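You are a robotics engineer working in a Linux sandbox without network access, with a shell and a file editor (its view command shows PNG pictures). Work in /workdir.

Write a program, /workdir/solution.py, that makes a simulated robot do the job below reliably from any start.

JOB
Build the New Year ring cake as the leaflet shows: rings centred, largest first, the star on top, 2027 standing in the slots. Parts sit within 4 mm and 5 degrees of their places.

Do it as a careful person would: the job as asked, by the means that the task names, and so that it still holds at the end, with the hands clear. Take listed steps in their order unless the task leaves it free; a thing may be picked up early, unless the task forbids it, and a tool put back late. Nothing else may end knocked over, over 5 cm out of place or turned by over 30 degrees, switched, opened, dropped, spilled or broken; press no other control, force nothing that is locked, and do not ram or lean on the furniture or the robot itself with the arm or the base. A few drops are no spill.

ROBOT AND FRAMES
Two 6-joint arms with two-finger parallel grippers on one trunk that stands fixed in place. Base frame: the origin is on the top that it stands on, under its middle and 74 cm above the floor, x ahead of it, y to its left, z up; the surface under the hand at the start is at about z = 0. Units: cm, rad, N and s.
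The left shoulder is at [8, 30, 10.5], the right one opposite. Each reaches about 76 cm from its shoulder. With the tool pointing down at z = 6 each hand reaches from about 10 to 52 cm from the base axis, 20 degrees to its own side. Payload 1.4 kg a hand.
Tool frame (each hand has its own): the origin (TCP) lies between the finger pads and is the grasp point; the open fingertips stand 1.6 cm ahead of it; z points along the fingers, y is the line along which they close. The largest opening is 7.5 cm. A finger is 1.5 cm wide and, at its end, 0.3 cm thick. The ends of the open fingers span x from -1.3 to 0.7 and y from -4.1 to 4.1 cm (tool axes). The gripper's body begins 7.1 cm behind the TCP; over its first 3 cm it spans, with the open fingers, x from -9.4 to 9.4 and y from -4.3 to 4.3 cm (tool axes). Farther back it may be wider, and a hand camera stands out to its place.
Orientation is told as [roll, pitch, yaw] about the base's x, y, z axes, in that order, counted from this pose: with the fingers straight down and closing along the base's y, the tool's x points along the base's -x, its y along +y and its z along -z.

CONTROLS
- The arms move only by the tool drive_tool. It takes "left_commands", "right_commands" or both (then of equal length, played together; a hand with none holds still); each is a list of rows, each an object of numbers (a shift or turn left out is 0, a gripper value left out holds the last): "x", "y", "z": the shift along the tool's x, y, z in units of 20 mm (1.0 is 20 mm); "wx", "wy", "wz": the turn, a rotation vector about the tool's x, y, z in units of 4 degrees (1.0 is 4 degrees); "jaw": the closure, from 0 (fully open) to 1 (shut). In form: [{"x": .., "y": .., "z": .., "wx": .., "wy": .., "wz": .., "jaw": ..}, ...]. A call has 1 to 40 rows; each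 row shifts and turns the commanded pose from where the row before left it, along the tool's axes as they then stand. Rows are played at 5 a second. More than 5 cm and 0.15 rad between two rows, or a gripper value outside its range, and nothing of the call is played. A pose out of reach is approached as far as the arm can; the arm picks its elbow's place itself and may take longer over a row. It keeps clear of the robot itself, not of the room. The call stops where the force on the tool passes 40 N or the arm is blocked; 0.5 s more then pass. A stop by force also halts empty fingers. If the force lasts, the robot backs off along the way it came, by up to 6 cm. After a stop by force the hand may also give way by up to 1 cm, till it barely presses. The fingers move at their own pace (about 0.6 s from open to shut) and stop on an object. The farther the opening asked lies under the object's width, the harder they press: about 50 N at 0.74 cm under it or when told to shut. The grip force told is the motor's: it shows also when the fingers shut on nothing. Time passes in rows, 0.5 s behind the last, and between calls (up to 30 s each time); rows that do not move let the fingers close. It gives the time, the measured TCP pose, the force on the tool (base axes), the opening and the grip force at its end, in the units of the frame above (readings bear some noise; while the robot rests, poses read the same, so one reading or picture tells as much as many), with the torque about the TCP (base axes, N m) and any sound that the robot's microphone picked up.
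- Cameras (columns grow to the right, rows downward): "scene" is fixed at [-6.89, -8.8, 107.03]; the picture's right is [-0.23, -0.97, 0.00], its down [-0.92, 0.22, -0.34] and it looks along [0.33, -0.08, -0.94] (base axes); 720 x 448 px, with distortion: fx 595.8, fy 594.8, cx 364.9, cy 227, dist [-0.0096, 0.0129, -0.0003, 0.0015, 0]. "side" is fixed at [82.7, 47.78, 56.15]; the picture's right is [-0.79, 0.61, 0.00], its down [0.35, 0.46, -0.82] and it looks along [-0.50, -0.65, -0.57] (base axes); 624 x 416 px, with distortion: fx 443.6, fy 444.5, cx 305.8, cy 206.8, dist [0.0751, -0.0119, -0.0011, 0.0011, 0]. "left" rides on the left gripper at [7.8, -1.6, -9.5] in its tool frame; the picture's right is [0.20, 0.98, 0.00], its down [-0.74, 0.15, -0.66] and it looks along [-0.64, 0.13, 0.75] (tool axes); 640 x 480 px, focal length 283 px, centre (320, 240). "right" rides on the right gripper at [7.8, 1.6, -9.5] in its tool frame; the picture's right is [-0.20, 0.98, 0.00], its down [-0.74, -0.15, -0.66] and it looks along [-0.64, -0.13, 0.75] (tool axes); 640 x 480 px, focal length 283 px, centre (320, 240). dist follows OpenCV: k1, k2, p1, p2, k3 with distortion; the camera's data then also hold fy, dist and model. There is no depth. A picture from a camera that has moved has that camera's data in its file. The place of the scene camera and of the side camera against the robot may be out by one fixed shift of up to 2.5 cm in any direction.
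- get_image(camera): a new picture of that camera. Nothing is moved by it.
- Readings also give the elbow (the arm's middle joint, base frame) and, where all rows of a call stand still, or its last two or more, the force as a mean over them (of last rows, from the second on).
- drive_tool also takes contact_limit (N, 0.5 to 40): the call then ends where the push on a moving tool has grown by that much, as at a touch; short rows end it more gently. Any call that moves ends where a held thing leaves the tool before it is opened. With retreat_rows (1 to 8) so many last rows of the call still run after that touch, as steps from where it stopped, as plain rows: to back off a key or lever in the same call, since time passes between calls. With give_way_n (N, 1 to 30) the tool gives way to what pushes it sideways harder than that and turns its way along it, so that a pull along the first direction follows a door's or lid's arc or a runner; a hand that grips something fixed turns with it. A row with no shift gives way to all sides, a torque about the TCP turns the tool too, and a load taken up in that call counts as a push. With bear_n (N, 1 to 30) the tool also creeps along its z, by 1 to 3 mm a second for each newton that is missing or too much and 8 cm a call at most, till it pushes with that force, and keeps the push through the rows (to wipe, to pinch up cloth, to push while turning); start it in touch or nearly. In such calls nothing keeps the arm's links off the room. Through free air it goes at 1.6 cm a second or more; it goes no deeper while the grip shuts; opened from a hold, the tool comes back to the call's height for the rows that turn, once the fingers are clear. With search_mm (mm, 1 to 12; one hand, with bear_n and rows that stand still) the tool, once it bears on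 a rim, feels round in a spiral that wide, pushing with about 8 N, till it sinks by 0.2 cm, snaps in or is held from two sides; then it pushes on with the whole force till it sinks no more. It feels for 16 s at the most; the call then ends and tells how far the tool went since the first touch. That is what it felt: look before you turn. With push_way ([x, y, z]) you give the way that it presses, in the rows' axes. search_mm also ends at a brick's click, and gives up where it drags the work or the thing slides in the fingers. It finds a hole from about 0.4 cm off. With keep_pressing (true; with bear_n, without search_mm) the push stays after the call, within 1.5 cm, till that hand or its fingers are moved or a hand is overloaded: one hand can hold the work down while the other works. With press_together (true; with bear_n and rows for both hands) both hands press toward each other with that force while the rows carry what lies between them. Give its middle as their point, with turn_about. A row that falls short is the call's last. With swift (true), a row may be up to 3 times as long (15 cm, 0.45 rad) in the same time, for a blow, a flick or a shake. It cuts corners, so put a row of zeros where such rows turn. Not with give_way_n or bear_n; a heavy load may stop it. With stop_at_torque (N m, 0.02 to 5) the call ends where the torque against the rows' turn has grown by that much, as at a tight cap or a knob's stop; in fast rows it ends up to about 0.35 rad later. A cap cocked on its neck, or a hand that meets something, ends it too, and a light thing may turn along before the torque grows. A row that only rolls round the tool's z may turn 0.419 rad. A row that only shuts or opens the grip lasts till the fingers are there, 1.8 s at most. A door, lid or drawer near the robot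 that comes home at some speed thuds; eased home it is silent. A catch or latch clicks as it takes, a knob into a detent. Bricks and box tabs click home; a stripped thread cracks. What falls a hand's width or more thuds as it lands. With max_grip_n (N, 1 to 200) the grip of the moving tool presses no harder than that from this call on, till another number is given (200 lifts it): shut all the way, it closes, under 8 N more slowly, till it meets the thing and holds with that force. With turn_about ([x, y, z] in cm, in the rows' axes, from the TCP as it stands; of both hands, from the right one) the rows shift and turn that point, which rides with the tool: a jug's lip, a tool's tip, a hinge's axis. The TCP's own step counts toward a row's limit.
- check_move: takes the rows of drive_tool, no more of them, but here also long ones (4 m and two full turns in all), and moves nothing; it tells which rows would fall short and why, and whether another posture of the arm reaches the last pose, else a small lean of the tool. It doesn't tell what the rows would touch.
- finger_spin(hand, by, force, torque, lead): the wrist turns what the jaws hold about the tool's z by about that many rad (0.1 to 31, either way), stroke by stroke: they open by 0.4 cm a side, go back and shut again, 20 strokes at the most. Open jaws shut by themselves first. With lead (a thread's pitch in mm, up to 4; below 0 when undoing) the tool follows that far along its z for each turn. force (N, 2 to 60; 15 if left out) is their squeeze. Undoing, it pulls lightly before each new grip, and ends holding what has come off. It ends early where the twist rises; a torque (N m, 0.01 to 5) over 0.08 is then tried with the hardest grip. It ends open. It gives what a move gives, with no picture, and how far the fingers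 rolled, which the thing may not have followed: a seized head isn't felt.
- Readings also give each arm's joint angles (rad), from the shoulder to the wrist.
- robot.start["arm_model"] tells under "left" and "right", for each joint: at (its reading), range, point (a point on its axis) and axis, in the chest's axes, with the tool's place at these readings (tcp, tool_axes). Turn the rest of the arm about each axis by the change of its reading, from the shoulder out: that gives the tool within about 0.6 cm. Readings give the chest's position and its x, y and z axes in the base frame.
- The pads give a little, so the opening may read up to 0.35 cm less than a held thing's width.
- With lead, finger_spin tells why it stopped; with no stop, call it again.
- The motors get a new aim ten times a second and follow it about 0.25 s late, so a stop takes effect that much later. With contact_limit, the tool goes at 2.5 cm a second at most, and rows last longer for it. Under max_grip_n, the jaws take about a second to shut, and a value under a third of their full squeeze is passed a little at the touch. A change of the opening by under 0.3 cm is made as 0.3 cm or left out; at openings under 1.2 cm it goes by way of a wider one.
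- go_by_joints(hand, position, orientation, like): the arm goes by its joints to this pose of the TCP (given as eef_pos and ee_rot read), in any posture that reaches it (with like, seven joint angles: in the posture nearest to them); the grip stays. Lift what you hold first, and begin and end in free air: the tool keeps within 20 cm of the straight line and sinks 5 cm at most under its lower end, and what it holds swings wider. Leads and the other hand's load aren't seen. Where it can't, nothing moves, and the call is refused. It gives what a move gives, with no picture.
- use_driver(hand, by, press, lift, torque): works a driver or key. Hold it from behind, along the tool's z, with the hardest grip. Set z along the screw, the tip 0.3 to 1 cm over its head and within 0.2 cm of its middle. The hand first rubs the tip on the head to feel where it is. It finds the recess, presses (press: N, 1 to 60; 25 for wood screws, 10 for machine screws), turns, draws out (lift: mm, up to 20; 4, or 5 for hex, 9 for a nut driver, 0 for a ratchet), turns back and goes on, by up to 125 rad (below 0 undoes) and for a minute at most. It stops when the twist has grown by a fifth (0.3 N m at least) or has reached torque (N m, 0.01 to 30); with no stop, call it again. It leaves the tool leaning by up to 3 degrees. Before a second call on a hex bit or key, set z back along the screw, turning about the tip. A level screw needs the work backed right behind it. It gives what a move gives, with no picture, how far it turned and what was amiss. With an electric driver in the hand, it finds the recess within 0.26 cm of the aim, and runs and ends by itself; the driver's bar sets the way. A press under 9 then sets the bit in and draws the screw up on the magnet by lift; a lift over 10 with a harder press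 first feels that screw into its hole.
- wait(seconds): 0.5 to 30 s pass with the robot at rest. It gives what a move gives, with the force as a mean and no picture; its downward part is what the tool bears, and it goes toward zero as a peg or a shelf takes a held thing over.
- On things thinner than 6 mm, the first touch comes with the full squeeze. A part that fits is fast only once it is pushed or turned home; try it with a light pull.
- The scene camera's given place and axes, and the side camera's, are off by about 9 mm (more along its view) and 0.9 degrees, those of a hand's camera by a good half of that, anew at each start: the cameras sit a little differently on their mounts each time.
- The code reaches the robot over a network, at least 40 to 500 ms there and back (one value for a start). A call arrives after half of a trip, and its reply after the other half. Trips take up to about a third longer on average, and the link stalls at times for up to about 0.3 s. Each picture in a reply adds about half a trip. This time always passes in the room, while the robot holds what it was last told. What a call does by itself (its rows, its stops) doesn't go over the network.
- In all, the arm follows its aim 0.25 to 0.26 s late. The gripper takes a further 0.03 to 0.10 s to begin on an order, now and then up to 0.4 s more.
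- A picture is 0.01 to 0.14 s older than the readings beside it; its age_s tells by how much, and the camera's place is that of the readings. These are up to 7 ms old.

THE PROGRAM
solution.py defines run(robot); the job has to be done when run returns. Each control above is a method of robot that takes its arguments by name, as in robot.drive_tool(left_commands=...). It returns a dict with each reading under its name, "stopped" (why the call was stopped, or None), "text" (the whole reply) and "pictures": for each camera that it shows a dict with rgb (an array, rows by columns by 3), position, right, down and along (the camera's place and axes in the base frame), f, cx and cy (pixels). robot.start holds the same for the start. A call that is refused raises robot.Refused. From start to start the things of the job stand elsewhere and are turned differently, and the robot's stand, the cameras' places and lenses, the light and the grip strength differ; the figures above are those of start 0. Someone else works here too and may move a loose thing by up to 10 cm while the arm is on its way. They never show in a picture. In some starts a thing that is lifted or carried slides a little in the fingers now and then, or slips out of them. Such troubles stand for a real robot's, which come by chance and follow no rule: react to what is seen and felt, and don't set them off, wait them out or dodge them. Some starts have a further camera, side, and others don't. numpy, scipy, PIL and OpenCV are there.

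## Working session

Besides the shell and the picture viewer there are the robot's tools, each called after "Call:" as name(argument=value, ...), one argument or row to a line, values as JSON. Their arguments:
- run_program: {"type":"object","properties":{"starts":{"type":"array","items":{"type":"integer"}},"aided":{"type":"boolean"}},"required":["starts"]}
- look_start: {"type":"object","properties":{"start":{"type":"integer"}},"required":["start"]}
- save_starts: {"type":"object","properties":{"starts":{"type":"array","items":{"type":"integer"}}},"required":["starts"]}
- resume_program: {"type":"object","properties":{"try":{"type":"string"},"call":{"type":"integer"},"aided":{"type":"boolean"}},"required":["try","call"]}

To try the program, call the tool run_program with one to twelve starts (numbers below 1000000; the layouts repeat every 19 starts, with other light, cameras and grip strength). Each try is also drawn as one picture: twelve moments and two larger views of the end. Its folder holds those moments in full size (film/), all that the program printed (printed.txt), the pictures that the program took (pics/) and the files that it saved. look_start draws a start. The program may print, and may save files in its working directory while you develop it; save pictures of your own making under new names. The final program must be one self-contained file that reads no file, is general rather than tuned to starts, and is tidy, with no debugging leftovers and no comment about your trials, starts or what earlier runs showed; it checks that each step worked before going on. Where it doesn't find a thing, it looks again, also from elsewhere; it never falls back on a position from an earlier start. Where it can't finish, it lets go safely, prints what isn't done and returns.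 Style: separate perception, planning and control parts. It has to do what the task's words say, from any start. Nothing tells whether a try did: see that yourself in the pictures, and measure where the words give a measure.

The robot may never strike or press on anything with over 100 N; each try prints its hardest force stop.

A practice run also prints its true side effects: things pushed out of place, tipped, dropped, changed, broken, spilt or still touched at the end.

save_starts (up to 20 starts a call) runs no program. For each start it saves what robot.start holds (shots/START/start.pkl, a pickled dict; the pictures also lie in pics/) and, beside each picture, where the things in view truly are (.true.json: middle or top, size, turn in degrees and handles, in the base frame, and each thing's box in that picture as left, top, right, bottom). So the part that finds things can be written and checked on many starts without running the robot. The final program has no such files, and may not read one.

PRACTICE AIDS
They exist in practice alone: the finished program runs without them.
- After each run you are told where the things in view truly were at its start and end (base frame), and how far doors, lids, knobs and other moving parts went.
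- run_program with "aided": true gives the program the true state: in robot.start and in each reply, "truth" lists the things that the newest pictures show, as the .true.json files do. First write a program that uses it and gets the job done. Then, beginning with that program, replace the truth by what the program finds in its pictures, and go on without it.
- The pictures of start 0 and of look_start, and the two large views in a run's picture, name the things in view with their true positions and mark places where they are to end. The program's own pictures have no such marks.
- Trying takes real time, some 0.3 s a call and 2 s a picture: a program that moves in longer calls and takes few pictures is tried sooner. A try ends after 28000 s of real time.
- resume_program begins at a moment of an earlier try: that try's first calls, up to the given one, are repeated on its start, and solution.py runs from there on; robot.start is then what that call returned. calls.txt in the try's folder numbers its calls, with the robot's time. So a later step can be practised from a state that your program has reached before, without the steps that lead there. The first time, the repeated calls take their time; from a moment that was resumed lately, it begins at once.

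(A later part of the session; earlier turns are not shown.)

```bash
cd /workdir; cat src/46_solid* src/48_parts_seen*
```

```text
# ======================================================================================
# Perception: the star and the figures
# ======================================================================================

NOTHING, CREAM, CHOCOLATE, GOLD, CREASE = range(5)


def slab(corners, thickness):
    """The corners of an upright plate, from (right, up) pairs as seen from its front."""
    return np.array([(x, -right, up) for right, up in corners
                     for x in (-thickness / 2, thickness / 2)])


def stroke(one_side, other_side, thickness=0.8):
    pairs = list(zip(one_side, other_side))
    return [slab([*a, *b], thickness) for a, b in zip(pairs, pairs[1:])]


def bar(left, right, bottom, top, thickness=0.8):
    return slab(itertools.product((left, right), (bottom, top)), thickness)


def turned(*profile):
    """The corners of a round body, from (radius, height) pairs."""
    return np.vstack([circle(20) * radius + height * UP for radius, height in profile])


def star_pieces():
    rim = circle(10)[:, [1, 0]] * np.tile([[2.26], [1.02]], (5, 1)) + (0, 4.56)
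    points = [slab([(0, 4.56), rim[k - 1], rim[k], rim[k + 1]], 0.68) for k in range(0, 10, 2)]
    stand = [turned((0.93, 0.0), (0.93, 1.0)), turned((1.7, 1.0), (1.7, 1.9), (0.4, 2.5)),
             turned((0.45, 2.4), (0.45, 3.6))]
    return [(piece, GOLD) for piece in points] + [(piece, CHOCOLATE) for piece in stand]


def figure_pieces(digit):
    if digit == "0":
        right, up = np.sin(np.arange(11) * np.pi / 5), np.cos(np.arange(11) * np.pi / 5)
        strokes = stroke(zip(1.72 * right, 3.16 + 2.62 * up), zip(0.85 * right, 3.16 + 1.68 * up))
        strokes.append(bar(-0.73, 0.73, 0.78, 1.25))
    elif digit == "2":
        strokes = stroke([(-1.7, 4.27), (-1.02, 5.41), (0.04, 5.75), (1.08, 5.33), (1.58, 4.36),
                          (1.28, 3.35), (-0.82, 1.12)],
                         [(-1.01, 3.88), (-0.48, 4.74), (0, 4.91), (0.46, 4.74), (0.75, 4.32),
                          (0.61, 3.83), (-1.72, 1.52)])
        strokes += [bar(-1.72, 1.64, 1.1, 1.88), bar(-0.73, 0.73, 0.78, 1.25)]
    else:
        strokes = stroke([(1.72, 5.65), (-0.13, 0.92)], [(0.87, 5.72), (-0.98, 0.92)])
        strokes += [bar(-1.71, 1.7, 5.04, 5.82), bar(-0.6, 0.35, 0.78, 1.2)]
    return [(piece, CREAM) for piece in strokes] + [(bar(-1.71, 1.71, 0, 0.8, 0.82), CHOCOLATE)]


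def rail_pieces():
    section = [(0.0, 1.05), (0.0, 1.6), (0.11, 1.81), (0.43, 1.66), (0.3, 1.05)]
    sides = enumerate([(0.5, 1.37), (1.84, 0.61)] * 2)
    return [(apply(upright(SLOT_AHEAD, sideways, 0, side * np.pi / 2),
                   [(gap + out, end, z) for out, z in section for end in (-half, half)]), GOLD)
            for (side, (gap, half)), sideways in itertools.product(sides, SLOT_SIDEWAYS)]


class SolidModel:
    """The edges and creases of a body that is made of convex pieces."""

    roughness = 0.5

    def __init__(self, pieces, lowest=0.0, step=0.25):
        self.pieces = [corners for corners, _ in pieces]
        planes, samples = [], []
        for corners, material in pieces:
            hull = ConvexHull(corners)
            planes.append(np.unique(hull.equations.round(5), axis=0))
            normals = hull.equations[:, :3]
            for (face, corner), other in np.ndenumerate(hull.neighbors):
                if face < other and normals[face] @ normals[other] < 0.9999:
                    start, end = hull.points[np.delete(hull.simplices[face], corner)]
                    count = int(np.ceil(length(end - start) / step))
                    inward = -unit(normals[face] + normals[other])
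                    samples.append((Outline.line(start, end, inward, count, 0.0, material),
                                    np.tile(normals[[face, other]], (count, 1, 1))))
        edges = Outline.join([edge for edge, _ in samples])
        high = edges.points[:, 2] >= lowest
        self.all_edges = edges[high]
        self.normals = np.vstack([normals for _, normals in samples])[high]
        sizes = [len(piece) for piece in planes]
        self.planes, self.firsts = np.vstack(planes), np.cumsum([0] + sizes[:-1])
        self.materials = np.repeat([material for _, material in pieces], sizes)

    def first_hit(self, eye, points):
        """On the rays through the points: the first face's normal and material, and how far
        before the point it lies."""
        slope = unit(points - eye) @ self.planes[:, :3].T + 1e-12
        crossing = -(self.planes @ np.r_[eye, 1]) / slope
        enters = np.maximum.reduceat(np.where(slope < 0, crossing, 0), self.firsts, 1)
        leaves = np.minimum.reduceat(np.where(slope > 0, crossing, np.inf), self.firsts, 1)
        depth = np.where(enters < leaves, enters, 1e6).min(1)
        face = np.abs(crossing - depth[:, None]).argmin(1)
        looks = np.c_[self.planes[face, :3], self.materials[face]] * (depth < 1e6)[:, None]
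        return looks, length(points - eye) - depth

    def outline(self, eye):
        facing = (self.normals * (eye - self.all_edges.points)[:, None]).sum(-1) > 0
        sharp = (self.normals[:, 0] * self.normals[:, 1]).sum(1) < 0.6
        rim = self.all_edges[facing.any(1) & (sharp | ~facing.all(1))]
        rim = rim[self.first_hit(eye, rim.points)[1] < 0.05]
        across = unit(np.cross(rim.along, eye - rim.points))
        rim.inward = across * np.where((across * rim.inward).sum(1) < 0, -1, 1)[:, None]
        deeper, inner, outer, farther = (self.first_hit(eye, rim.points + depth * rim.inward)[0]
                                         for depth in (0.14, 0.03, -0.03, -0.14))
        crease = inner[:, 3] == outer[:, 3]
        clear = ((inner[:, 3] == rim.kind) & (length(inner - outer) > 0.9)
                 & (length(outer - farther) < 0.9) & (~crease | (length(inner - deeper) < 0.9)))
        rim.kind = np.where(crease, CREASE, rim.kind)
        return rim[clear]

    def edges(self, view, pose, outline, pixels, normals, reach):
        """The nearest clear changes of colour that run along the outline."""
        levels = scan(view, view.levels, pixels, normals, reach, 1)
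        change = length(levels[:, 4:] - levels[:, :-4])
        nearness = 1 - 0.3 * np.linspace(-1, 1, change.shape[1]) ** 2
        offsets, clarity = find_peaks(change / (change + 0.2) * nearness)
        offsets = centred(view, pixels, normals, offsets)
        found = pixels + normals * offsets[:, None]
        across, along = (length(np.diff(scan(view, view.levels, found, way, 0, 1)[:, ::4], axis=1))
                         for way in (normals, normals[:, ::-1] * (1, -1)))
        return offsets, (clarity > 0.27) & (across > 1.7 * along)[:, 0]

    def score(self, view, outline, poses, depth=0.18):
        _, normals = outline.seen_in(view, poses[0])
        pixels = view.pixels(apply(poses, outline.points))
        score = 0.5 * mean_shown(view, pixels, view.edge_match(pixels, normals, depth > 0.25))
        for kind, image in ((CREAM, view.blue), (CHOCOLATE, view.cocoa), (GOLD, view.golden)):
            if (chosen := outline.kind == kind).any():
                score += chosen.mean() * contrast(view, image, outline[chosen], poses, depth,
                                                  (-0.5, 0.5))
        return score

    def seek(self, view, place, spread):
        return best_of(fit_outline(view, self, place, spread, (4, 3, 2, 2), values)
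                       for values in search(view, self, place, spread, 3))


# ======================================================================================
# Perception: parts at rest and in the hand
# ======================================================================================


@cache
def model_of(part, in_holder=False):
    if isinstance(part, Ring):
        return RingModel(part)
    if isinstance(part, Star):
        return SolidModel(star_pieces(), PEG_LENGTH * in_holder)
    return SolidModel(figure_pieces(part.digit), 0.75 * in_holder)


@cache
def rail_model():
    return SolidModel(rail_pieces(), BOARD_TOP)


def hide_part(view, part, pose, border=2):
    if isinstance(part, Ring):
        pieces = [turned((part.radius, 0.0), (part.radius, RING_HEIGHT))]
    else:
        pieces = model_of(part).pieces
    for corners in pieces:
        view.hide(apply(pose, corners), border)


def measure_resting(view, part, guess, doubt, tilt=0.02):
    """The fit of a part that stands within doubt (cm) and tilt of the guess."""
    model = model_of(part, tilt_of(guess) < 0.5)
    if not isinstance(part, Ring):
        foot = shift(*origin(guess))
        spread = np.array([doubt, doubt, 0.06 + 4 * tilt, tilt, tilt, 0.03 + doubt / 10])
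        return model.seek(view, lambda values: foot @ from_step(values) @ inverse(foot) @ guess,
                          spread)
    spread = np.array([doubt, doubt, 0.15 + 5 * tilt, tilt, tilt, 1.0])
    fit = model.seek(view, lambda values: guess @ from_step(values * (1, 1, 1, 1, 1, 0))
                     @ turn("z", values[..., 5]), spread)
    fit.pose = fit.pose @ turn("z", -fit.values[5])
    return fit


def measure_heading(view, rings, usual):
    """Which way the rings on one tray face. Each one's icing tells that up to a wave."""
    yaws = usual + span(np.pi / 2, 0.005)
    votes = 0.3 * np.cos(4 * (yaws - usual))
    for ring in rings:
        fit = measure_resting(view, ring, ring.pose, 1.0)
        votes += fit.sound * np.cos(ring.waves * (yaws - yaw_of(ring.pose) - fit.values[5]))
    return yaws[votes.argmax()]


def measure_stacked(view, ring, guess, stack, doubt):
    """The fit of a ring that lies level in the stack, within doubt (cm) of the guess."""
    above = [(other, apply(inverse(guess), origin(other.pose))) for other in stack
             if other is not ring and other.pose[2, 3] > guess[2, 3] + RING_HEIGHT / 2]
    start = guess @ shift(z=-0.1)
    fit = RingModel(ring, above).seek(
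        view, lambda values: start @ upright(*np.moveaxis(values, -1, 0)),
        np.array([doubt, doubt, 0.04, 1.0]))
    fit.pose = guess @ shift(*fit.values[:2])
    return fit


def measure_in_views(views, part, stack, doubt):
    """The mean pose of a part on the board, from the views that show it well; or None."""
    if isinstance(part, Ring) and tilt_of(part.pose) < 0.06:
        fits = [measure_stacked(view, part, part.pose, stack, doubt) for view in views]
    else:
        fits = [measure_resting(view, part, part.pose, doubt) for view in views]
        leaning = [measure_resting(view, part, part.pose, doubt, 0.15) for view in views]
        merits = [evidence(views, part, fit.pose).sum() if fit.sound else -np.inf
                  for fit in fits + leaning]
        if max(merits[len(fits):]) > 1.2 * max(0, *merits[:len(fits)]) + 10:
            return straightened((fits + leaning)[np.argmax(merits)].pose)
    best = best_of(fits)
    if not best.sound:
        return None
    agreeing = [origin(fit.pose) for fit in fits
                if fit.sound and length(origin(fit.pose) - origin(best.pose)) < 0.5]
    return straightened(shift(*np.mean(agreeing, 0) - origin(best.pose)) @ best.pose)


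def board_error(view, board, stack, hiding):
    """What takes the board to where the view has it, or None. hiding lists parts and poses."""
    view = view.moved()
    for part, pose in hiding:
        hide_part(view, part, pose)
    fit = measure_board(view, board, len(stack), 0.15, 0.005)
    return fit.pose @ inverse(board) if fit.share > 0.7 and fit.count > 25 else None


def fixed_view(picture, correction=np.eye(4)):
    pose = shift(*picture["position"])
    pose[:3, :3] = Rotation.from_matrix(
        np.transpose([picture[axis] for axis in ("right", "down", "along")])).as_matrix()
    return View(picture, correction @ pose)


def likely_poses(view, part, spots):
    """The few unlike poses, of the part's stances at these spots, that score best."""
    model, poses, scores = model_of(part), [], []
    spots = spots[view.shows(view.pixels(spots + part.centre))]
    for stance in part.stances if len(spots) else ():
        outline = model.outline(apply(inverse(stance), view.eye - spots.mean(0)))
        tried = shift(*spots.T) @ stance
        poses.append(tried[np.argsort(-model.score(view, outline.thinned(24), tried, 0.35))[:40]])
        scores.append(model.score(view, outline.thinned(150), poses[-1], 0.3))
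    leads = []
    for pose in np.concatenate(poses)[np.argsort(-np.concatenate(scores))] if poses else ():
        if all(part.distance(pose, lead) > 1.2 for lead in leads):
            leads.append(pose)
        if len(leads) == 4:
            break
    return leads


def spot_ring(view, ring, spots):
    """For each spot, on what share of its round a level ring of this size stands out there."""
    def standing_out(places, count):
        inner, crest, outer = (
            view.nearest(view.dough, view.pixels(places[:, None] + ring.centre + circle(count) * radius))
            for radius in (ring.radius - 2.1, ring.middle - 0.1, ring.radius + 0.6))
        return np.clip((crest - np.maximum(inner, outer)) / 0.4, 0, 1).mean(1)

    scores = standing_out(spots, 10)
    best = np.argsort(-scores)[:300]
    return np.bincount(best, standing_out(spots[best], 60), len(spots))


def spot_solids(view, spots):
    """For each spot, how much it stands out from all about it as pale or as chocolate."""
    def standing_out(image, height):
        places = spots + height * UP
        pixels = view.pixels(places)
        about = view.nearest(image, view.pixels(places[:, None] + 2.7 * circle(16)))
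        middle = view.nearest(blurred(image, 1.2), pixels)
        return (middle - about.mean(1) - 1.5 * about.std(1)) * view.shows(pixels)

    return np.maximum(standing_out(view.blue, 4.0), standing_out(view.cocoa, 1.0))


def mistaken(view, part, pose, others):
    """Whether one of the other rings looks, from the view, like this part at this pose."""
    def looks(ring, at):
        ray = apply(at, ring.centre) - view.eye
        return np.r_[unit(ray), 2 * ring.radius / length(ray)] * length(origin(pose) - view.eye)

    return isinstance(part, Ring) and any(length(looks(part, pose) - looks(other, other.pose)) < 0.8
                                          for other in others if isinstance(other, Ring))


def evidence(views, part, pose):
    """In each view, by how many points the outline is borne out more than it is not."""
    model, spread = model_of(part, tilt_of(pose) < 0.5), [0.2] * 3 + [0.015] * 3
    fits = [fit_outline(view, model, around(pose), spread, (5, 3, 2)) for view in views]
    return np.array([fit.count * (1 - 0.5 / max(fit.share, 0.1)) for fit in fits])


def recognise(views, parts, spots, others):
    """The parts and poses near the spots that two views at least bear out, the surest first."""
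    found = []
    for part, view in itertools.product(parts, views[-2:]):
        fits = [measure_resting(view, part, lead, 0.4, 0.1)
                for lead in likely_poses(view, part, spots)]
        if isinstance(part, Figure):
            fits += [measure_resting(view, part, fit.pose @ turn("z", np.pi), 0.2, 0.05)
                     for fit in fits if fit.sound]
        for fit in fits:
            if fit.sound and not mistaken(view, part, fit.pose, others):
                support = evidence(views, part, fit.pose)
                if support.sum() - support.max() > 20:
                    found.append((support.sum(), part, fit.pose))
    return [entry[1:] for entry in sorted(found, key=lambda entry: -entry[0])]


def straightened(pose):
    """The pose without a tilt that is too slight to be told from the errors of measuring."""
    return levelled(pose, pose[2, 3]) if tilt_of(pose) < 0.06 else pose


class Held:
    """Follows a part in the fingers from picture to picture.

    Its values are a step from the planned pinch, a soft part's squash, the direction of
    that, and the turn of a ring's icing. Drift and slip tell by how much they may change.
    One picture hardly shows how far off a slim part is, so for that the first and the third
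    of these count across and along the camera's ray.
    """

    RING_DRIFT = np.array([0.05, 0.05, 0.1, 0.04, 0.015, 0.03, 0.02, 0.05, 0.02])
    RING_SLIP = np.array([0.45, 0.08, 0.3, 0.06, 0.1, 0.05, 0.05, 0.1, 1.0])
    SOLID_DRIFT = np.array([0.08, 0.04, 0.025, 0.015, 0.02, 0.02, 1e-4, 1e-4, 1e-4])
    SOLID_SLIP = np.array([0.45, 0.05, 0.06, 0.06, 0.08, 0.05, 1e-4, 1e-4, 1e-4])

    def __init__(self, part, grip, planned, reached):
        self.part = part
        self.pinch = grip.pinch
        self.planned = inverse(planned) @ grip.pinch
        step = to_step(inverse(self.planned) @ inverse(reached) @ grip.pinch)
        self.values = np.r_[step * (1, 0, 1, 0, 1, 0), part.squash, 0.0, 0.0]
        self.axes = np.eye(len(self.values))
        self.seen = False
        self.soft = isinstance(part, Ring)
        self.drift = self.RING_DRIFT if self.soft else self.SOLID_DRIFT
        self.slip = self.RING_SLIP if self.soft else self.SOLID_SLIP

    @property
    def squash(self):
        return self.values[6]

    @property
    def grasp(self):
        """The tool's pose on the part as that will lie when it is let go."""
        return self.pinch @ inverse(self.planned @ from_step(self.values[:6]))

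    @property
    def flat_grasp(self):
        """The same, for a part that a level surface has turned back out of its sag."""
        return self.pinch @ inverse(self.planned @ upright(*self.values[[0, 1, 2, 5]]))

    def shape(self, values):
        squash = np.tile(np.eye(4), values.shape[:-1] + (1, 1))
        squash[..., 1, 1] = values[..., 6]
        squash = turn("z", values[..., 7]) @ squash @ turn("z", -values[..., 7])
        return (self.planned @ from_step(values[..., :6]) @ squash @ inverse(self.pinch)
                @ turn("z", values[..., 8]))

    def slid(self, view, model, place):
        """Fits that start from slides along the pads: the best one for each height or pitch."""
        outline = outline_in(view, model, place(0 * self.values))
        second, reach = (2, 0.5) if self.soft else (4, 0.16)
        for value in span(reach, reach / 2) if len(outline.points) > 8 else ():
            slides = np.zeros((25, len(self.values)))
            slides[:, 0], slides[:, second] = np.linspace(-1.2, 1.2, 25), value
            lead = slides[model.score(view, outline, place(slides)).argmax()]
            fit = fit_outline(view, model, lambda change: place(lead + change), 2 * self.drift,
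                              (4, 3, 2, 2))
            fit.values = fit.values + lead
            yield fit

    def update(self, view, tool, may_jump=True):
        """Measures the part anew; returns the share of its outline that the view bears out."""
        def place(change):
            return tool @ self.shape(self.values + change @ self.axes)

        if not self.soft:
            ray = view.eye - apply(tool @ self.shape(self.values), self.part.centre)
            x, _, z = ray @ (tool @ self.planned)[:3, :3]
            self.axes[:3, :3] = turn("y", -np.arctan2(x, z))[:3, :3]
        model = model_of(self.part)
        fit = fit_outline(view, model, place, self.drift, (5, 3, 2))
        if may_jump:
            jumped = best_of([model.seek(view, place, self.slip), *self.slid(view, model, place)])
            gain = 1.03 if self.soft else 1.1
            fit = jumped if jumped.support > gain * fit.support + 3 or not self.seen else fit
        if fit.share > 0.5:
            self.values, self.seen = self.values + fit.values @ self.axes, True
        return fit.share

    def sink(self, tool, depth):
        """Takes the part to be so much lower than was thought, along the camera's ray."""
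        rise = ((tool @ self.planned)[:3, :3] @ self.axes[2, :3])[2]
        self.values = self.values - self.axes[2] * depth / max(rise, 0.5)
```

```bash
cd /workdir; cat src/20_arm* src/70_arm*
```

```text
# ======================================================================================
# Models: the arm and its hand
# ======================================================================================

SHOULDER = (2.0, 10.5)
UPPER_ARM = 26.4
FOREARM = np.hypot(6.0, 24.5)
FOREARM_CRANK = np.arctan2(6.0, 24.5)
WRIST_LINK = 7.4
WRIST_TO_TOOL = turn("x", -np.pi / 2) @ shift(4.4, 0.0, 16.63)
JOINT_LOW = np.array([-2.58, -1.536, 0.035, -1.536, 0.035, -2.059])
JOINT_HIGH = np.array([2.58, 2.059, 3.054, 1.536, 3.107, 2.059])
FULL_OPENING = 7.5

# Corners of one finger in the tool frame; y counts from its pad.
FINGER = {
    "tip": (0.45, 0.07, 1.74), "nail": (0.60, 0.30, 1.66), "knee": (0.68, 0.75, -1.18),
    "shoulder": (0.68, 2.66, -5.70), "heel": (-0.65, -0.03, 1.37), "back": (-5.02, 0.22, -3.65),
    "root": (0.68, 0.0, -5.70), "far root": (-8.6, 0.0, -5.70), "far shoulder": (-8.6, 2.0, -5.70),
}


def fingertip_height(tool, opening):
    corners = np.array([FINGER[name] for name in ("tip", "nail", "heel")]) + (0, opening / 2, 0)
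    return apply(tool, np.vstack([corners, corners * (1, -1, 1)]))[:, 2].min()


def nominal_mount(side):
    """The pose of a hand's camera in its tool frame."""
    sign = 1.0 if side == "right" else -1.0
    mount = shift(7.8, 1.6 * sign, -9.45)
    mount[:3, :3] = Rotation.from_matrix([[-0.2028 * sign, -0.7382, -0.6433],
                                          [0.9792, -0.1530 * sign, -0.1332 * sign],
                                          [0.0, -0.6570, 0.7539]]).as_matrix()
    return mount


def link_frames(joints):
    """The frames of the six joints and of the tool, from the arm's foot."""
    q = np.moveaxis(np.asarray(joints, float), -1, 0)
    steps = [turn("z", q[0]),
             shift(SHOULDER[0], 0, SHOULDER[1]) @ turn("y", q[1]),
             shift(z=UPPER_ARM) @ turn("y", q[2] - FOREARM_CRANK),
             shift(z=FOREARM) @ turn("y", q[3] + FOREARM_CRANK),
             shift(z=WRIST_LINK) @ turn("x", q[4]),
             turn("y", q[5]),
             WRIST_TO_TOOL]
    return list(itertools.accumulate(steps, np.matmul))


def forward(joints):
    return link_frames(joints)[-1]


def backward(tool):
    """The joint angles for a tool pose (elbow up); NaN where it is out of reach."""
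    wrist = tool @ inverse(WRIST_TO_TOOL)
    x, y, z = np.moveaxis(origin(wrist), -1, 0)
    azimuth = np.arctan2(y, x)
    axes = turn("z", -azimuth) @ wrist
    pitch = np.arctan2(axes[..., 0, 1], axes[..., 2, 1]) % (2 * np.pi)
    swing = np.arccos(np.clip(axes[..., 1, 1], -1, 1))
    roll = np.arctan2(axes[..., 1, 0], -axes[..., 1, 2])
    out = np.hypot(x, y) - SHOULDER[0] - WRIST_LINK * np.sin(pitch)
    up = z - SHOULDER[1] - WRIST_LINK * np.cos(pitch)
    cosine = (out ** 2 + up ** 2 - UPPER_ARM ** 2 - FOREARM ** 2) / (2 * UPPER_ARM * FOREARM)
    bend = np.arccos(np.where(np.abs(cosine) < 1, cosine, np.nan))
    lift = np.arctan2(out, up) - np.arctan2(FOREARM * np.sin(bend),
                                            UPPER_ARM + FOREARM * np.cos(bend))
    elbow = bend + FOREARM_CRANK
    return np.stack([azimuth, lift, elbow, pitch - lift - elbow, swing, roll], -1)


def joint_margin(joints):
    """How far (rad) a posture is from a joint's stop or from the stretched elbow."""
    low = JOINT_LOW + np.array([0, 0, FOREARM_CRANK + 0.25, 0, 0.3, 0])
    high = JOINT_HIGH - np.array([0, 0, 0.15, 0, 0.3, 0])
    margin = np.minimum(joints - low, high - joints).min(-1)
    return np.where(np.isnan(margin), -1.0, margin)


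def self_clearance(joints):
    """How far the hand is from where the robot would stop it for the arm's own shoulder."""
    frames = link_frames(joints)
    spheres = np.array([(x, y, -5.5, 1.7) for x in (-7.8, -4.3, -0.9) for y in (-3.4, 0.0, 3.4)]
                       + [(8.4, y, -10.1, 0.7) for y in (-1.7, 1.7)]
                       + [(3.5, 0, -10.5, 1.7), (-1.3, 0, -12.0, 4.0), (-4.4, 0, -17.0, 4.5)])
    centres = apply(inverse(frames[1]) @ frames[6], spheres[:, :3])
    upper_arm = np.hypot(length(centres[..., :2]), np.minimum(centres[..., 2], 0)) - 4.2
    return (np.minimum(length(centres) - 6.4, upper_arm) - spheres[:, 3]).min(-1)


def gravity_torques(joints):
    """The torque (N m) that the arm's own weight puts on each joint."""
    frames = link_frames(joints)
    places = [origin(frame) for frame in frames]
    weights = [(1, 13.7, (places[1] + places[2]) / 2), (2, 9.8, (places[2] + places[3]) / 2),
               (3, 3.9, places[4]), (5, 7.8, apply(frames[6], (-3.0, 0.0, -11.0)))]
    torques = np.zeros(np.shape(joints))
    for joint, axis in enumerate((2, 1, 1, 1, 0, 1)):
        moment = sum(np.cross(centre - places[joint], -UP) * weight / 100
                     for link, weight, centre in weights if link >= joint)
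        torques[..., joint] = (moment * frames[joint][..., :3, axis]).sum(-1)
    return torques


class Calibration:
    """Maps an arm's joint readings to where its tool and camera truly are.

    The unknowns are the foot's place, joint offsets, sag and play under gravity, and the
    camera's mount. They are fitted to camera poses that were measured on the cake board.
    """

    SPREAD = np.r_[[2.0] * 2, [0.05] * 6, [0.004] * 6, [0.006] * 6, [0.03] * 3, [0.003] * 3]

    def __init__(self, foot, mount):
        self.foot = foot
        self.seen_mount = mount
        self.values = np.zeros(len(self.SPREAD))
        self.sightings = []

    def _parts(self, values=None):
        values = self.values if values is None else values
        return np.split(values, [2, 8, 14, 20])

    def _error(self, torques, values=None):
        _, offset, sag, play, _ = self._parts(values)
        return offset + sag * torques + play * np.tanh(torques / 0.05)

    def base(self, values=None):
        return self.foot @ shift(*self._parts(values)[0])

    def mount(self, values=None):
        return self.seen_mount @ from_step(self._parts(values)[4])

    def true_joints(self, readings):
        return readings + self._error(gravity_torques(readings))

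    def readings(self, true_joints):
        readings = true_joints - self._parts()[1]
        return true_joints - self._error(gravity_torques(readings))

    def tool(self, readings):
        return self.base() @ forward(self.true_joints(readings))

    def camera(self, readings):
        return self.tool(readings) @ self.mount()

    def learn(self, readings, camera, landmark, covariance):
        """Adds a measured camera pose; the covariance is that of the landmark's pose."""
        covariance = covariance + np.diag([0.03] * 3 + [0.001] * 3) ** 2
        weight = np.linalg.cholesky(np.linalg.inv(covariance)).T
        self.sightings.append((readings, gravity_torques(readings), camera, landmark, weight))
        self.fit()

    def fit(self):
        readings, torques, cameras, landmarks, weights = map(np.array, zip(*self.sightings))
        measured = inverse(landmarks) @ cameras

        def misfit(values):
            tools = self.base(values) @ forward(readings + self._error(torques, values))
            steps = to_step(measured @ inverse(tools @ self.mount(values)) @ landmarks)
            return np.r_[(weights @ steps[..., None]).ravel(), values / self.SPREAD]

        self.values = least_squares(misfit, self.values, x_scale=self.SPREAD, loss="soft_l1",
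                                    f_scale=2.0, max_nfev=15).x


# ======================================================================================
# Control: one arm
# ======================================================================================


class Trouble(Exception):
    """A step did not go as it should."""


class Defeat(Exception):
    """The job cannot be finished."""


def steps_along(path):
    """The tool's steps from one posture to the next, along its own axes."""
    poses = forward(path)
    return to_step(inverse(poses[:-1]) @ poses[1:])


def jaw_for(opening):
    return float(np.clip(1 - opening / FULL_OPENING, 0, 1))


class Arm:
    """Moves one arm to true tool poses, leading each joint by what its friction takes."""

    FRICTION = np.array([0.005, 0.005, 0.011, 0.010, 0.010, 0.008])
    LOAD_FRICTION = np.array([0.0, 0.25, 0.0, 0.0, 0.0, 0.0])
    PRESLIDE = np.array([0.0032, 0.001, 0.0005, 0.0015, 0.003, 0.0015])

    def __init__(self, robot, side):
        self.robot = robot
        self.side = side
        self.foot = shift(*robot.start["arm_model"][side]["point"][0][:2])
        self.calibration = Calibration(self.foot, nominal_mount(side))
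        self.friction = self.FRICTION
        self.handicap = 0.0
        self.views = []
        self.parked = np.array([2.15 if side == "left" else -2.15, 0.2, 1.3, 1.4, np.pi / 2, 0.0])
        self.holding = False
        self.note(robot.start)
        self.aim = self.readings

    def note(self, reply):
        pose = shift(*reply[f"{self.side}_eef_pos"])
        pose[:3, :3] = Rotation.from_euler("xyz", reply[f"{self.side}_ee_rot"]).as_matrix()
        self.readings = backward(inverse(self.foot) @ pose @ FINGERS_DOWN)
        if np.isnan(self.readings).any():
            self.readings = np.delete(reply[f"{self.side}_joint angles"], 2)
        self.time = reply["time"]
        self.opening = reply[f"{self.side}_gripper_width"]
        self.grip_force = reply[f"{self.side}_grip_force"]
        if "left the tool" in (reply["stopped"] or ""):
            self.holding = False

    @property
    def tool(self):
        return self.calibration.tool(self.readings)

    @property
    def joints(self):
        return self.calibration.true_joints(self.readings)

    def solve(self, tools):
        return backward(inverse(self.calibration.base()) @ tools)

    def anchor(self, readings):
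        """Gives the arm an absolute aim, from which later rows count."""
        pose = self.foot @ forward(readings) @ FINGERS_DOWN
        angles = Rotation.from_matrix(pose[:3, :3]).as_euler("xyz")
        self.note(self.robot.go_by_joints(hand=self.side, position=origin(pose).tolist(),
                                          orientation=angles.tolist()))
        self.aim = readings

    def play(self, rows, **options):
        for first in range(0, len(rows), 40):
            reply = self.robot.drive_tool(**{f"{self.side}_commands": rows[first:first + 40]},
                                          **options)
            self.note(reply)
            if reply["stopped"]:
                self.aim = self.readings
                raise Trouble(f"the {self.side} arm was stopped: {reply['stopped']}")

    def load_factor(self, readings):
        return 1 + self.LOAD_FRICTION * np.abs(gravity_torques(readings))

    def follow(self, path, opening=None):
        """Runs through true joint angles, one row for each."""
        if np.isnan(path).any():
            raise Trouble(f"the {self.side} arm cannot reach")
        wanted = self.calibration.readings(np.asarray(path))
        steps = np.diff([self.readings, *wanted], axis=0)
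        lead, aims = self.aim - self.readings, [self.aim]
        for readings, step, band in zip(wanted, steps, self.friction * self.load_factor(wanted)):
            stuck = np.abs(readings - self.readings) < 0.025
            full = np.sign(step) * np.maximum(band, stuck * np.sign(step) * lead)
            lead = full + (lead - full) * np.exp(-np.abs(step) / self.PRESLIDE)
            aims.append(np.clip(readings + lead, JOINT_LOW, JOINT_HIGH))
        counts = 1 + (extent(steps_along(aims)) / 4.4).astype(int)
        moves = steps_along(np.vstack([aims[0]] + [np.linspace(a, b, count + 1)[1:] for a, b, count
                                                   in zip(aims, aims[1:], counts)]))
        moves /= np.repeat([2.0, np.radians(4)], 3)
        rows = [dict(zip(("x", "y", "z", "wx", "wy", "wz"), move.tolist())) for move in moves]
        if opening is not None:
            rows[0]["jaw"] = jaw_for(opening)
        self.play(rows)
        self.aim = aims[-1]
        return steps[-3:].sum(0)

    def travel(self, corners, opening=None, speed=3.0, learn=True):
        """Goes through postures on straight lines in joint space, easing in and out."""
        corners = np.array([self.joints, *corners])
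        if joint_margin(corners[1:]).min() < -0.2:
            raise Trouble(f"the {self.side} arm cannot reach")
        dense = np.vstack([np.linspace(a, b, 20, endpoint=False)
                           for a, b in zip(corners, corners[1:])] + [corners[-1:]])
        way = np.r_[0, np.cumsum(extent(steps_along(dense)))]
        count = int(np.ceil(way[-1] / speed)) + 3
        pace = np.minimum(1, np.minimum((np.arange(count) + 1) / 2,
                                        0.14 * (count - np.arange(count)) ** 1.5))
        marks = np.cumsum(pace) / pace.sum() * way[-1]
        path = np.stack([np.interp(marks, way, column) for column in dense.T], -1)
        last = self.follow(path, opening)
        if learn:
            met = np.sign(last) * (self.aim - self.readings) / self.load_factor(self.readings)
            met = np.clip(met, 0.4 * self.FRICTION, 2.0 * self.FRICTION)
            self.friction = self.friction + 0.15 * (met - self.friction) * (np.abs(last) > 0.015)

    def line(self, tool, opening=None, speed=1.5, learn=True):
        """Goes straight to a tool pose."""
        corners = self.solve(between(self.tool, tool, np.linspace(0, 1, 5)[1:]))
        self.travel(corners, opening, speed, learn)

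    def settle(self, tool, tolerance=0.08, tries=4):
        """Works the joints to where the tool is within tolerance (cm) of the pose."""
        for _ in range(tries):
            error = to_step(inverse(tool) @ self.tool)
            if length(error[:3]) < tolerance and length(error[3:]) < 0.015:
                break
            now, goal = self.joints, self.solve(tool)
            goal = np.where(np.abs(goal - now) > 0.0008, goal, now)
            self.follow([(now + goal) / 2, goal])

    def lower(self, tool, step=0.35):
        """Lets the tool down to a pose step by step, or till something bears it."""
        while (left := self.tool[2, 3] - tool[2, 3]) > 0.1:
            wanted = min(step, left)
            self.follow(self.solve(lifted(tool, left - wanted * np.array([0.5, 1.0]))))
            if left - (self.tool[2, 3] - tool[2, 3]) < 0.4 * wanted:
                break

    def go(self, joints, room, opening=FULL_OPENING):
        """Goes round all that is in the way, with an empty hand."""
        route = plan_route(self, joints, room, max(opening, self.opening))
        self.travel(route, opening, speed=3.7)
        if np.abs(self.aim - self.readings).max() > 0.035:
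            try:
                self.anchor(self.calibration.readings(joints))
            except self.robot.Refused:
                self.anchor(self.readings)

    def grip(self, opening, force):
        self.holding = True
        self.play([{"jaw": jaw_for(opening)}], max_grip_n=force)

    def release(self, opening):
        self.holding = False
        self.play([{"jaw": jaw_for(opening)}], max_grip_n=200.0)

    def picture(self):
        return self.robot.get_image(camera=self.side)["pictures"][self.side]

    def look(self):
        view = View(self.picture(), self.calibration.camera(self.readings))
        view.hide_hand(self.tool, self.opening)
        return view

    def wake(self):
        self.anchor(raised(self, self.joints, 16.0))
        self.travel([raised(self, self.joints, 24.0), self.parked], FULL_OPENING, speed=3.7)

    def calibrate(self, table):
        """Looks at the board from many postures, and learns from that where the hand is.
        An arm that does not see enough of it is left out of the work."""
        room, shots = table.room(), []
        for count in (9, 14):
            for posture in plan_calibration(self, table.board, room, count)[len(shots):]:
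                self.go(posture, room)
                shots.append((self.readings, self.picture()))
            calibration = fit_calibration(self.foot, self.side, shots, self.opening, table.board)
            if calibration is not None:
                self.calibration = calibration
                return
        self.handicap = np.inf
```

```bash
cd /workdir; cat src/10_* src/40_view* src/44_ring*
```

```text
"""Builds the New Year ring cake: ten rings, largest first, the star, then 2027.

Lengths are in cm and angles in rad. A pose is a 4 x 4 matrix; most functions also take
stacks of poses. The file has five parts: geometry, models, perception, planning, control.
"""
import copy
import itertools
from dataclasses import dataclass
from functools import cache, cached_property

import cv2
import numpy as np
from scipy.optimize import least_squares
from scipy.spatial import ConvexHull
from scipy.spatial.transform import Rotation

# ======================================================================================
# Geometry
# ======================================================================================

UP = np.array([0.0, 0.0, 1.0])
FINGERS_DOWN = np.diag([-1.0, 1.0, -1.0, 1.0])


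def shift(x=0.0, y=0.0, z=0.0):
    x, y, z = np.broadcast_arrays(x, y, z)
    pose = np.tile(np.eye(4), x.shape + (1, 1))
    pose[..., :3, 3] = np.stack([x, y, z], -1)
    return pose


def turn(axis, angle):
    """The pose turned about the x, y or z axis."""
    i, j = {"x": (1, 2), "y": (2, 0), "z": (0, 1)}[axis]
    pose = np.tile(np.eye(4), np.shape(angle) + (1, 1))
    pose[..., i, i] = pose[..., j, j] = np.cos(angle)
    pose[..., j, i] = np.sin(angle)
    pose[..., i, j] = -np.sin(angle)
    return pose


def upright(x, y, z=0.0, yaw=0.0):
    return shift(x, y, z) @ turn("z", yaw)


def from_step(step):
    """The pose for six numbers: a shift and a rotation vector."""
    step = np.array(step, float)
    pose = shift(step[..., 0], step[..., 1], step[..., 2])
    turned = Rotation.from_rotvec(step[..., 3:].reshape(-1, 3)).as_matrix()
    pose[..., :3, :3] = turned.reshape(step.shape[:-1] + (3, 3))
    return pose


def to_step(pose):
    vector = Rotation.from_matrix(pose[..., :3, :3].reshape(-1, 3, 3)).as_rotvec()
    return np.concatenate([pose[..., :3, 3], vector.reshape(pose.shape[:-2] + (3,))], -1)


def inverse(pose):
    result = np.zeros_like(pose)
    result[..., :3, :3] = np.swapaxes(pose[..., :3, :3], -1, -2)
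    result[..., :3, 3:] = -result[..., :3, :3] @ pose[..., :3, 3:]
    result[..., 3, 3] = 1.0
    return result


def apply(pose, points):
    """One point or a list of points, taken from the pose's frame to the outer one."""
    points = np.asarray(points, float)
    if points.ndim == 1:
        return pose[..., :3, :3] @ points + pose[..., :3, 3]
    return points @ np.swapaxes(pose[..., :3, :3], -1, -2) + pose[..., None, :3, 3]


def origin(pose):
    return pose[..., :3, 3]


def yaw_of(pose):
    return np.arctan2(pose[..., 1, 0], pose[..., 0, 0])


def tilt_of(pose):
    return np.arccos(np.clip(pose[..., 2, 2], -1.0, 1.0))


def levelled(pose, z):
    return upright(pose[0, 3], pose[1, 3], z, yaw_of(pose))


def length(vectors):
    return np.linalg.norm(vectors, axis=-1)


def unit(vectors):
    return vectors / (length(vectors)[..., None] + 1e-12)


def wrap(angle):
    return (angle + np.pi) % (2 * np.pi) - np.pi


def extent(steps):
    """The size of each step in cm, with a turn counted as a shift that takes as long."""
    return np.maximum(length(steps[..., :3]), 32 * length(steps[..., 3:]))


def circle(count):
    angle = np.linspace(0, 2 * np.pi, count, endpoint=False)
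    return np.stack([np.cos(angle), np.sin(angle), 0 * angle], -1)


def grid(*axes):
    """All combinations of the given values, one array for each axis."""
    return [values.ravel() for values in np.meshgrid(*axes, indexing="ij")]


def span(half, step):
    count = int(np.ceil(half / step - 1e-9))
    return np.arange(-count, count + 1) * step


def spots_about(middle, radius, step):
    offsets = np.stack(grid(span(radius, step), span(radius, step), (0.0,)), -1)
    return middle + offsets[length(offsets) <= radius]


def between(start, goal, shares):
    """Poses on the straight way from start to goal."""
    return start @ from_step(np.outer(shares, to_step(inverse(start) @ goal)))


# ======================================================================================
# Perception: pictures and the fitting of outlines
# ======================================================================================

DOUGH_HUE = np.array([0.34, 0.62])


def blurred(image, sigma=0.7):
    return cv2.GaussianBlur(image.astype(np.float32), (0, 0), sigma)


class View:
    """A picture, its camera's pose in the world and the pixels that the hand hides."""

    def __init__(self, picture, pose):
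        self.rgb = picture["rgb"].astype(np.float32)
        self.pose = pose
        self.focal = np.array([picture["f"], picture.get("fy", picture["f"])])
        self.centre = np.array([picture["cx"], picture["cy"]]) - 0.5
        self.distortion = picture.get("dist", [0.0, 0.0])
        self.hidden = np.ones(self.rgb.shape[:2], np.uint8)
        self.hidden[4:-4, 4:-4] = 0

    @property
    def eye(self):
        return origin(self.pose)

    def moved(self, correction=np.eye(4)):
        """A copy with a corrected pose, in which more can be hidden."""
        view = copy.copy(self)
        view.pose, view.hidden = correction @ self.pose, self.hidden.copy()
        return view

    @cached_property
    def colour(self):
        return blurred(self.rgb, 0.5)

    @cached_property
    def warmth(self):
        """Red against blue, free of shading: high on cake and gold, low on slate and trays."""
        red, blue = self.rgb[..., 0], self.rgb[..., 2]
        return blurred((red - blue) / (red + blue + 20))

    @cached_property
    def slate(self):
        """1 on what is dark and cold."""
        return np.clip(1.5 - self.warmth / 0.06, 0, 1) * np.clip(3.5 - self.brightness / 0.2, 0, 1)

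    @cached_property
    def glow(self):
        """Red less blue in linear light, in which a blurred edge keeps its place."""
        linear = (self.rgb / 255) ** 2.2
        return blurred(linear[..., 0] - linear[..., 2])

    @cached_property
    def hue(self):
        """Red against green and green against blue, as logarithms."""
        levels = np.log(blurred(self.rgb) + 6)
        return levels[..., :2] - levels[..., 1:]

    @cached_property
    def levels(self):
        return np.log(blurred(self.rgb, 0.6) + 25)

    @cached_property
    def dough(self):
        """About 1 on the rings, half that on gold and wood, and 0 on grey and in deep shade."""
        tint = np.clip((self.hue / DOUGH_HUE).min(2), 0, 1.2)
        lit = np.percentile(self.brightness[tint >= np.percentile(tint, 90)], 70)
        return tint * np.clip(2 * self.brightness / lit - 0.5, 0, 1)

    @cached_property
    def blue(self):
        return np.log(blurred(self.rgb[..., 2], 0.6) + 20)

    @cached_property
    def cocoa(self):
        """High on what is dark and reddish."""
        return self.hue @ np.float32([0.8, -0.3]) - 0.4 * np.log(blurred(self.rgb[..., 1]) + 20)

    @cached_property
    def golden(self):
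        return self.hue[..., 1] - 0.5 * self.hue[..., 0]

    @cached_property
    def icing(self):
        """High on and near thin white lines."""
        lines = cv2.morphologyEx(self.blue, cv2.MORPH_TOPHAT, np.ones((7, 7), np.uint8))
        return blurred(np.clip(lines / 0.3, 0, 1), 2.0)

    @cached_property
    def brightness(self):
        return blurred(self.rgb.max(2) / 255, 0.6)

    @cached_property
    def edge_maps(self):
        """For eight directions, how clearly an edge across them is near: finely and roughly."""
        slopes = np.stack([cv2.Sobel(self.levels, -1, *order) / 4 for order in ((1, 0), (0, 1))], -1)
        size = length(slopes.reshape(*slopes.shape[:2], 6)) + 1e-6
        alignments = length(np.swapaxes(slopes @ np.float32(circle(16)[:8, :2].T), 2, 3))
        edges = (alignments / size[..., None]) ** 8 * np.clip(size / 0.15 - 0.4, 0, 1)[..., None]
        maps = np.array([blurred(cv2.dilate(edges, np.ones((width, width))), 0.5 * width + 0.5)
                         for width in (1, 3)])
        return maps - 0.7 * maps.mean(-1, keepdims=True)

    def edge_match(self, pixels, normals, roughly):
        directions = np.round(np.arctan2(normals[:, 1], normals[:, 0]) * 8 / np.pi).astype(int) % 8
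        return self.edge_maps[int(roughly)][(*self.indices(pixels), directions)]

    def pixels(self, points):
        local = apply(inverse(self.pose), points)
        flat = local[..., :2] / np.maximum(local[..., 2:], 0.5)
        if self.distortion[0]:
            square = np.minimum((flat ** 2).sum(-1, keepdims=True), 1.5)
            flat = flat * (1 + self.distortion[0] * square + self.distortion[1] * square ** 2)
        return flat * self.focal + self.centre

    def indices(self, pixels):
        rows, columns = self.hidden.shape
        return (np.clip(pixels[..., 1] + 0.5, 0, rows - 1).astype(int),
                np.clip(pixels[..., 0] + 0.5, 0, columns - 1).astype(int))

    def nearest(self, image, pixels):
        return image[self.indices(pixels)]

    def sample(self, image, pixels):
        return cv2.remap(image, pixels.astype(np.float32), None, cv2.INTER_LINEAR,
                         borderMode=cv2.BORDER_REPLICATE)

    def shows(self, pixels):
        return self.nearest(self.hidden, pixels) == 0

    def hide(self, points, border=3):
        """Marks the pixels that a convex body with these corners covers."""
        hull = cv2.convexHull(np.clip(self.pixels(points), -3000, 3000).round().astype(np.int32))
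        cv2.fillPoly(self.hidden, [hull], 1)
        cv2.polylines(self.hidden, [hull], True, 1, 2 * border + 1)

    def hide_hand(self, tool, opening):
        for sign, names in itertools.product((-1, 1), (
                ("tip", "nail", "knee", "heel", "back"),
                ("knee", "shoulder", "back", "root", "far root", "far shoulder"))):
            corners = np.array([FINGER[name] for name in names])
            self.hide(apply(tool, (corners + (0, opening / 2, 0)) * (1, sign, 1)))
        self.hide(apply(tool, np.stack(grid((-8.8, 0.0), (-6.5, 6.5), (-12.0, -5.4)), -1)))


@dataclass
class Outline:
    """Points on a thing's edges, the edges' directions, the way inward and each edge's kind."""

    points: np.ndarray
    along: np.ndarray
    inward: np.ndarray
    kind: np.ndarray = 0

    def __post_init__(self):
        self.kind = np.broadcast_to(self.kind, len(self.points))

    @staticmethod
    def line(start, end, inward, count, trim=0.1, kind=0):
        start, end = np.array(start, float), np.array(end, float)
        shares = trim + (1 - 2 * trim) * (np.arange(count) + 0.5) / count
        return Outline(start + np.outer(shares, end - start),
                       np.tile(unit(end - start), (count, 1)), np.tile(inward, (count, 1)), kind)

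    @staticmethod
    def join(pieces):
        return Outline(*map(np.concatenate, zip(*(vars(piece).values() for piece in pieces))))

    def __getitem__(self, chosen):
        return Outline(*(values[chosen] for values in vars(self).values()))

    def thinned(self, count):
        return self[np.linspace(0, len(self.points) - 1, min(count, len(self.points))).astype(int)]

    def seen_in(self, view, pose):
        """The pixels of the points, and unit normals there that point inward."""
        pixels = view.pixels(apply(pose, self.points))
        along = unit(view.pixels(apply(pose, self.points + 0.01 * self.along)) - pixels)
        inward = view.pixels(apply(pose, self.points + 0.01 * self.inward)) - pixels
        normals = along[:, ::-1] * (1, -1)
        return pixels, normals * np.where((normals * inward).sum(1) < 0, -1, 1)[:, None]


def outline_in(view, model, pose):
    """What the view shows of a model's outline."""
    outline = model.outline(apply(np.linalg.inv(pose), view.eye))
    return outline[view.shows(view.pixels(apply(pose, outline.points)))]


@dataclass
class Fit:
    """A measured pose, and how many of the outline's visible points bear it out."""

    pose: np.ndarray
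    values: np.ndarray
    covariance: np.ndarray = None
    count: int = 0
    share: float = 0.0
    support: float = 0.0

    @property
    def sound(self):
        return self.share > 0.55 and self.count > 25


def scan(view, image, pixels, normals, reach, margin):
    """The image along each normal, in half pixels, out to reach and a margin more."""
    offsets = np.arange(-reach - margin, reach + margin + 0.01, 0.5)
    return view.sample(image, pixels[:, None] + normals[:, None] * offsets[:, None])


def find_peaks(values):
    """For each scan, the offset (px) of its peak from its middle, and the peak's height."""
    best = values.argmax(1)
    inner = np.clip(best, 1, values.shape[1] - 2)
    before, peak, after = (values[np.arange(len(best)), inner + k] for k in (-1, 0, 1))
    fraction = np.clip(0.5 * (before - after) / np.minimum(before - 2 * peak + after, -1e-9), -1, 1)
    return (inner + fraction - (values.shape[1] - 1) / 2) / 2, np.where(best == inner, peak, 0.0)


def find_steps(view, image, pixels, normals, reach):
    profile = scan(view, image, pixels, normals, reach, 1)
    return find_peaks(profile[:, 4:] - profile[:, :-4])


def centred(view, pixels, normals, offsets):
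    """The offsets, moved to where the colour is half way between the edge's two sides."""
    colours = scan(view, view.colour, pixels + normals * offsets[:, None], normals, 2, 0)
    colours = colours - colours[:, :1]
    shares = (colours * colours[:, -1:]).sum(-1) / ((colours[:, -1:] ** 2).sum(-1) + 1e-6)
    return offsets + 2 - np.trapezoid(np.clip(shares, 0, 1), dx=0.5)


def around(pose):
    return lambda values: pose @ from_step(values)


def fit_outline(view, model, place, spread, reaches, values=None):
    """Moves a model till its outline lies on the picture's edges.

    place gives the model's pose for some values, which are expected within spread of zero.
    reaches are the distances (px) within which edges are sought, round by round.
    """
    spread = np.asarray(spread, float)
    values = np.zeros(len(spread)) if values is None else values
    stiffness = np.diag(spread ** -2)
    for reach in reaches:
        pose = place(values)
        outline = outline_in(view, model, pose)
        if len(outline.points) < 8:
            return Fit(pose, values)
        pixels, normals = outline.seen_in(view, pose)
        offsets, found = model.edges(view, pose, outline, pixels, normals, reach)
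        targets = pixels + normals * offsets[:, None]
        scale = max(model.roughness, reach / 5)
        for _ in range(4):
            poses = place(values + 1e-4 * np.eye(len(values) + 1, len(values), -1))
            errors = ((targets - view.pixels(apply(poses, outline.points))) * normals).sum(-1)
            error, slope = errors[0], (errors[0] - errors[1:]) / 1e-4
            weighted = slope * found / (1 + (error / scale) ** 2) / (2 * scale) ** 2
            information = weighted @ slope.T + stiffness
            values = values + np.linalg.solve(information, weighted @ error - stiffness @ values)
    agreeing = found & (np.abs(error) < 2 * model.roughness)
    closeness = found / (1 + (error / model.roughness / 1.5) ** 2)
    return Fit(place(values), values, np.linalg.inv(information), agreeing.sum(), agreeing.mean(),
               closeness.sum() * closeness.mean())


def search(view, model, place, spread, leads=1):
    """The values within spread for which the model scores best, by ever narrower draws
    about each of the best first ones."""
    def draw(best, share, count):
        outline = model.outline(apply(np.linalg.inv(place(best[0])), view.eye))
        outline = outline.thinned(130)
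        drawn = best[np.arange(count) % len(best)]
        drawn = np.vstack([best, drawn + random.normal(size=drawn.shape) * spread * share])
        return drawn[np.argsort(-model.score(view, outline, place(drawn)))]

    random = np.random.default_rng(0)
    first = draw(np.zeros((1, len(spread))), 1.0, 2000)
    return [draw(draw(first[lead:4 * leads:leads], 0.35, 600)[:8], 0.12, 400)[0]
            for lead in range(leads)]


def best_of(fits):
    return max(fits, key=lambda fit: fit.support)


def mean_shown(view, pixels, values):
    """The mean over the points in view; at least half of all points count."""
    shown = view.shows(pixels)
    return (values * shown).sum(-1) / np.maximum(shown.sum(-1), 0.5 * shown.shape[-1] + 1e-9)


def contrast(view, image, outline, poses, depth, limits=(-np.inf, np.inf)):
    """For each pose, the mean rise of the image across the outline."""
    inner, outer = (view.pixels(apply(poses, outline.points + sign * depth * outline.inward))
                    for sign in (1, -1))
    rise = np.clip(view.nearest(image, inner) - view.nearest(image, outer), *limits)
    return mean_shown(view, inner, rise * view.shows(outer))


# ======================================================================================
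# Perception: rings
# ======================================================================================

SILHOUETTE, ICING = 0, 1


def likeness(hues, hue):
    """1 for the given hue, falling to 0 for others."""
    return np.exp(-0.5 * (((hues - hue) / (0.11, 0.2)) ** 2).sum(-1))


class RingModel:
    """The inner and outer silhouette of a ring, and the wave of icing round its outside.

    Other rings, each given with its place in this ring's frame, may hide a part of that.
    """

    roughness = 0.6
    SECTION = np.array([(-0.15, 0.0), (-0.01, 0.2), (0.0, 0.8), (-0.45, 1.4),
                        (-1.18, 1.4), (-1.52, 0.82), (-1.5, 0.22), (-1.32, 0.0)])
    WAVE = np.array([(0.01, 0.28), (0.06, 0.47), (0.01, 0.83), (-0.2, 1.21), (-0.33, 1.35)])

    def __init__(self, ring, others=()):
        self.bodies = [(ring, np.zeros(3)), *others]
        self.radius = ring.radius
        self.middle = ring.middle
        self.waves = ring.waves
        self.radial = circle(int(30 + 9 * ring.radius))
        self.crest = self.radial * ring.middle + RING_HEIGHT * UP

    def silhouette(self, eye):
        section = self.SECTION + (self.radius, 0)
        radius, height = section.T
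        bearing = np.arctan2(radius - (self.radial @ eye)[:, None], eye[2] - height)
        pieces = []
        for sign in (1, -1):
            touched = section[(sign * bearing).argmax(1)]
            points = self.radial * touched[:, :1] + UP * touched[:, 1:]
            along = unit(np.roll(points, -1, 0) - np.roll(points, 1, 0))
            slope = sign * (sign * bearing).max(1)[:, None]
            inward = -sign * (self.radial * np.cos(slope) + UP * np.sin(slope))
            pieces.append(Outline(points, along, inward, SILHOUETTE))
        return Outline.join(pieces)

    def icing(self, eye):
        radial = circle(8 * self.waves)
        offset, height = np.tile(self.WAVE[[2, 3, 4, 3, 2, 1, 0, 1]].T, self.waves)
        corners = radial * (self.radius + offset)[:, None] + np.outer(height, UP)
        points = (corners + np.roll(corners, -1, 0)) / 2
        along = unit(np.roll(corners, -1, 0) - corners)
        outward = unit(points - radial * self.middle - 0.6 * UP)
        wave = Outline(points, along, np.cross(along, outward), ICING)
        return wave[(outward * unit(eye - points)).sum(1) > 0.25]

    def outline(self, eye):
        outline = Outline.join([self.silhouette(eye), self.icing(eye)])
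        rays = outline.points + np.multiply.outer(np.arange(0.8, 2 * self.radius, 0.4),
                                                  unit(eye - outline.points))
        for ring, place in self.bodies:
            local = rays - place - ring.centre
            covered = np.hypot(length(local[..., :2]) - ring.middle, local[..., 2])
            clear = covered.min(0) > (0.8 if place.any() else 0.64)
            outline, rays = outline[clear], rays[:, clear]
        return outline

    def edges(self, view, pose, outline, pixels, normals, reach):
        crest = view.pixels(apply(pose, self.crest))
        hues = view.nearest(view.hue, crest)[view.shows(crest)]
        hues = np.vstack([hues[likeness(hues, DOUGH_HUE) > 0.2], DOUGH_HUE])
        dough = np.sqrt(likeness(scan(view, view.hue, pixels, normals, reach, 1),
                                 np.median(hues, 0)))
        levels = scan(view, view.levels, pixels, normals, reach, 1)
        offsets, rise = find_peaks(0.5 * (dough[:, 4:] - dough[:, :-4])
                                   + length(levels[:, 4:] - levels[:, :-4]))
        blue = scan(view, view.blue, pixels, normals, reach, 3)
        lines, height = find_peaks(blue[:, 6:-6] - np.maximum(blue[:, :-12], blue[:, 12:]))
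        icing = outline.kind == ICING
        return np.where(icing, lines, offsets), np.where(icing, height > 0.12, rise > 0.15)

    def score(self, view, outline, poses, depth=0.25):
        icing = view.pixels(apply(poses, outline.points[outline.kind == ICING]))
        rim = outline[outline.kind == SILHOUETTE]
        return (0.7 * contrast(view, view.dough, rim, poses, depth + 0.05)
                + contrast(view, view.levels[..., 0], rim, poses, depth, (0.0, 0.8))
                + 0.4 * mean_shown(view, icing, view.nearest(view.icing, icing)))

    def seek(self, view, place, spread):
        """Fits the ring where it is expected and where a search finds it, and takes the
        best fit. The last value turns its icing."""
        def fit(values):
            scores = self.score(view, outline_in(view, self, place(values)), place(values + turns))
            return fit_outline(view, self, place, np.r_[spread[:-1], 10.0], (8, 5, 3, 2),
                               values + turns[scores.argmax()])

        turns = np.outer(np.arange(16) * np.pi / 8 / self.waves, np.eye(len(spread))[-1])
        found = search(view, self, place, np.r_[spread[:-1], np.pi / self.waves], 3)
        return best_of(map(fit, [0 * spread, *found]))
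```

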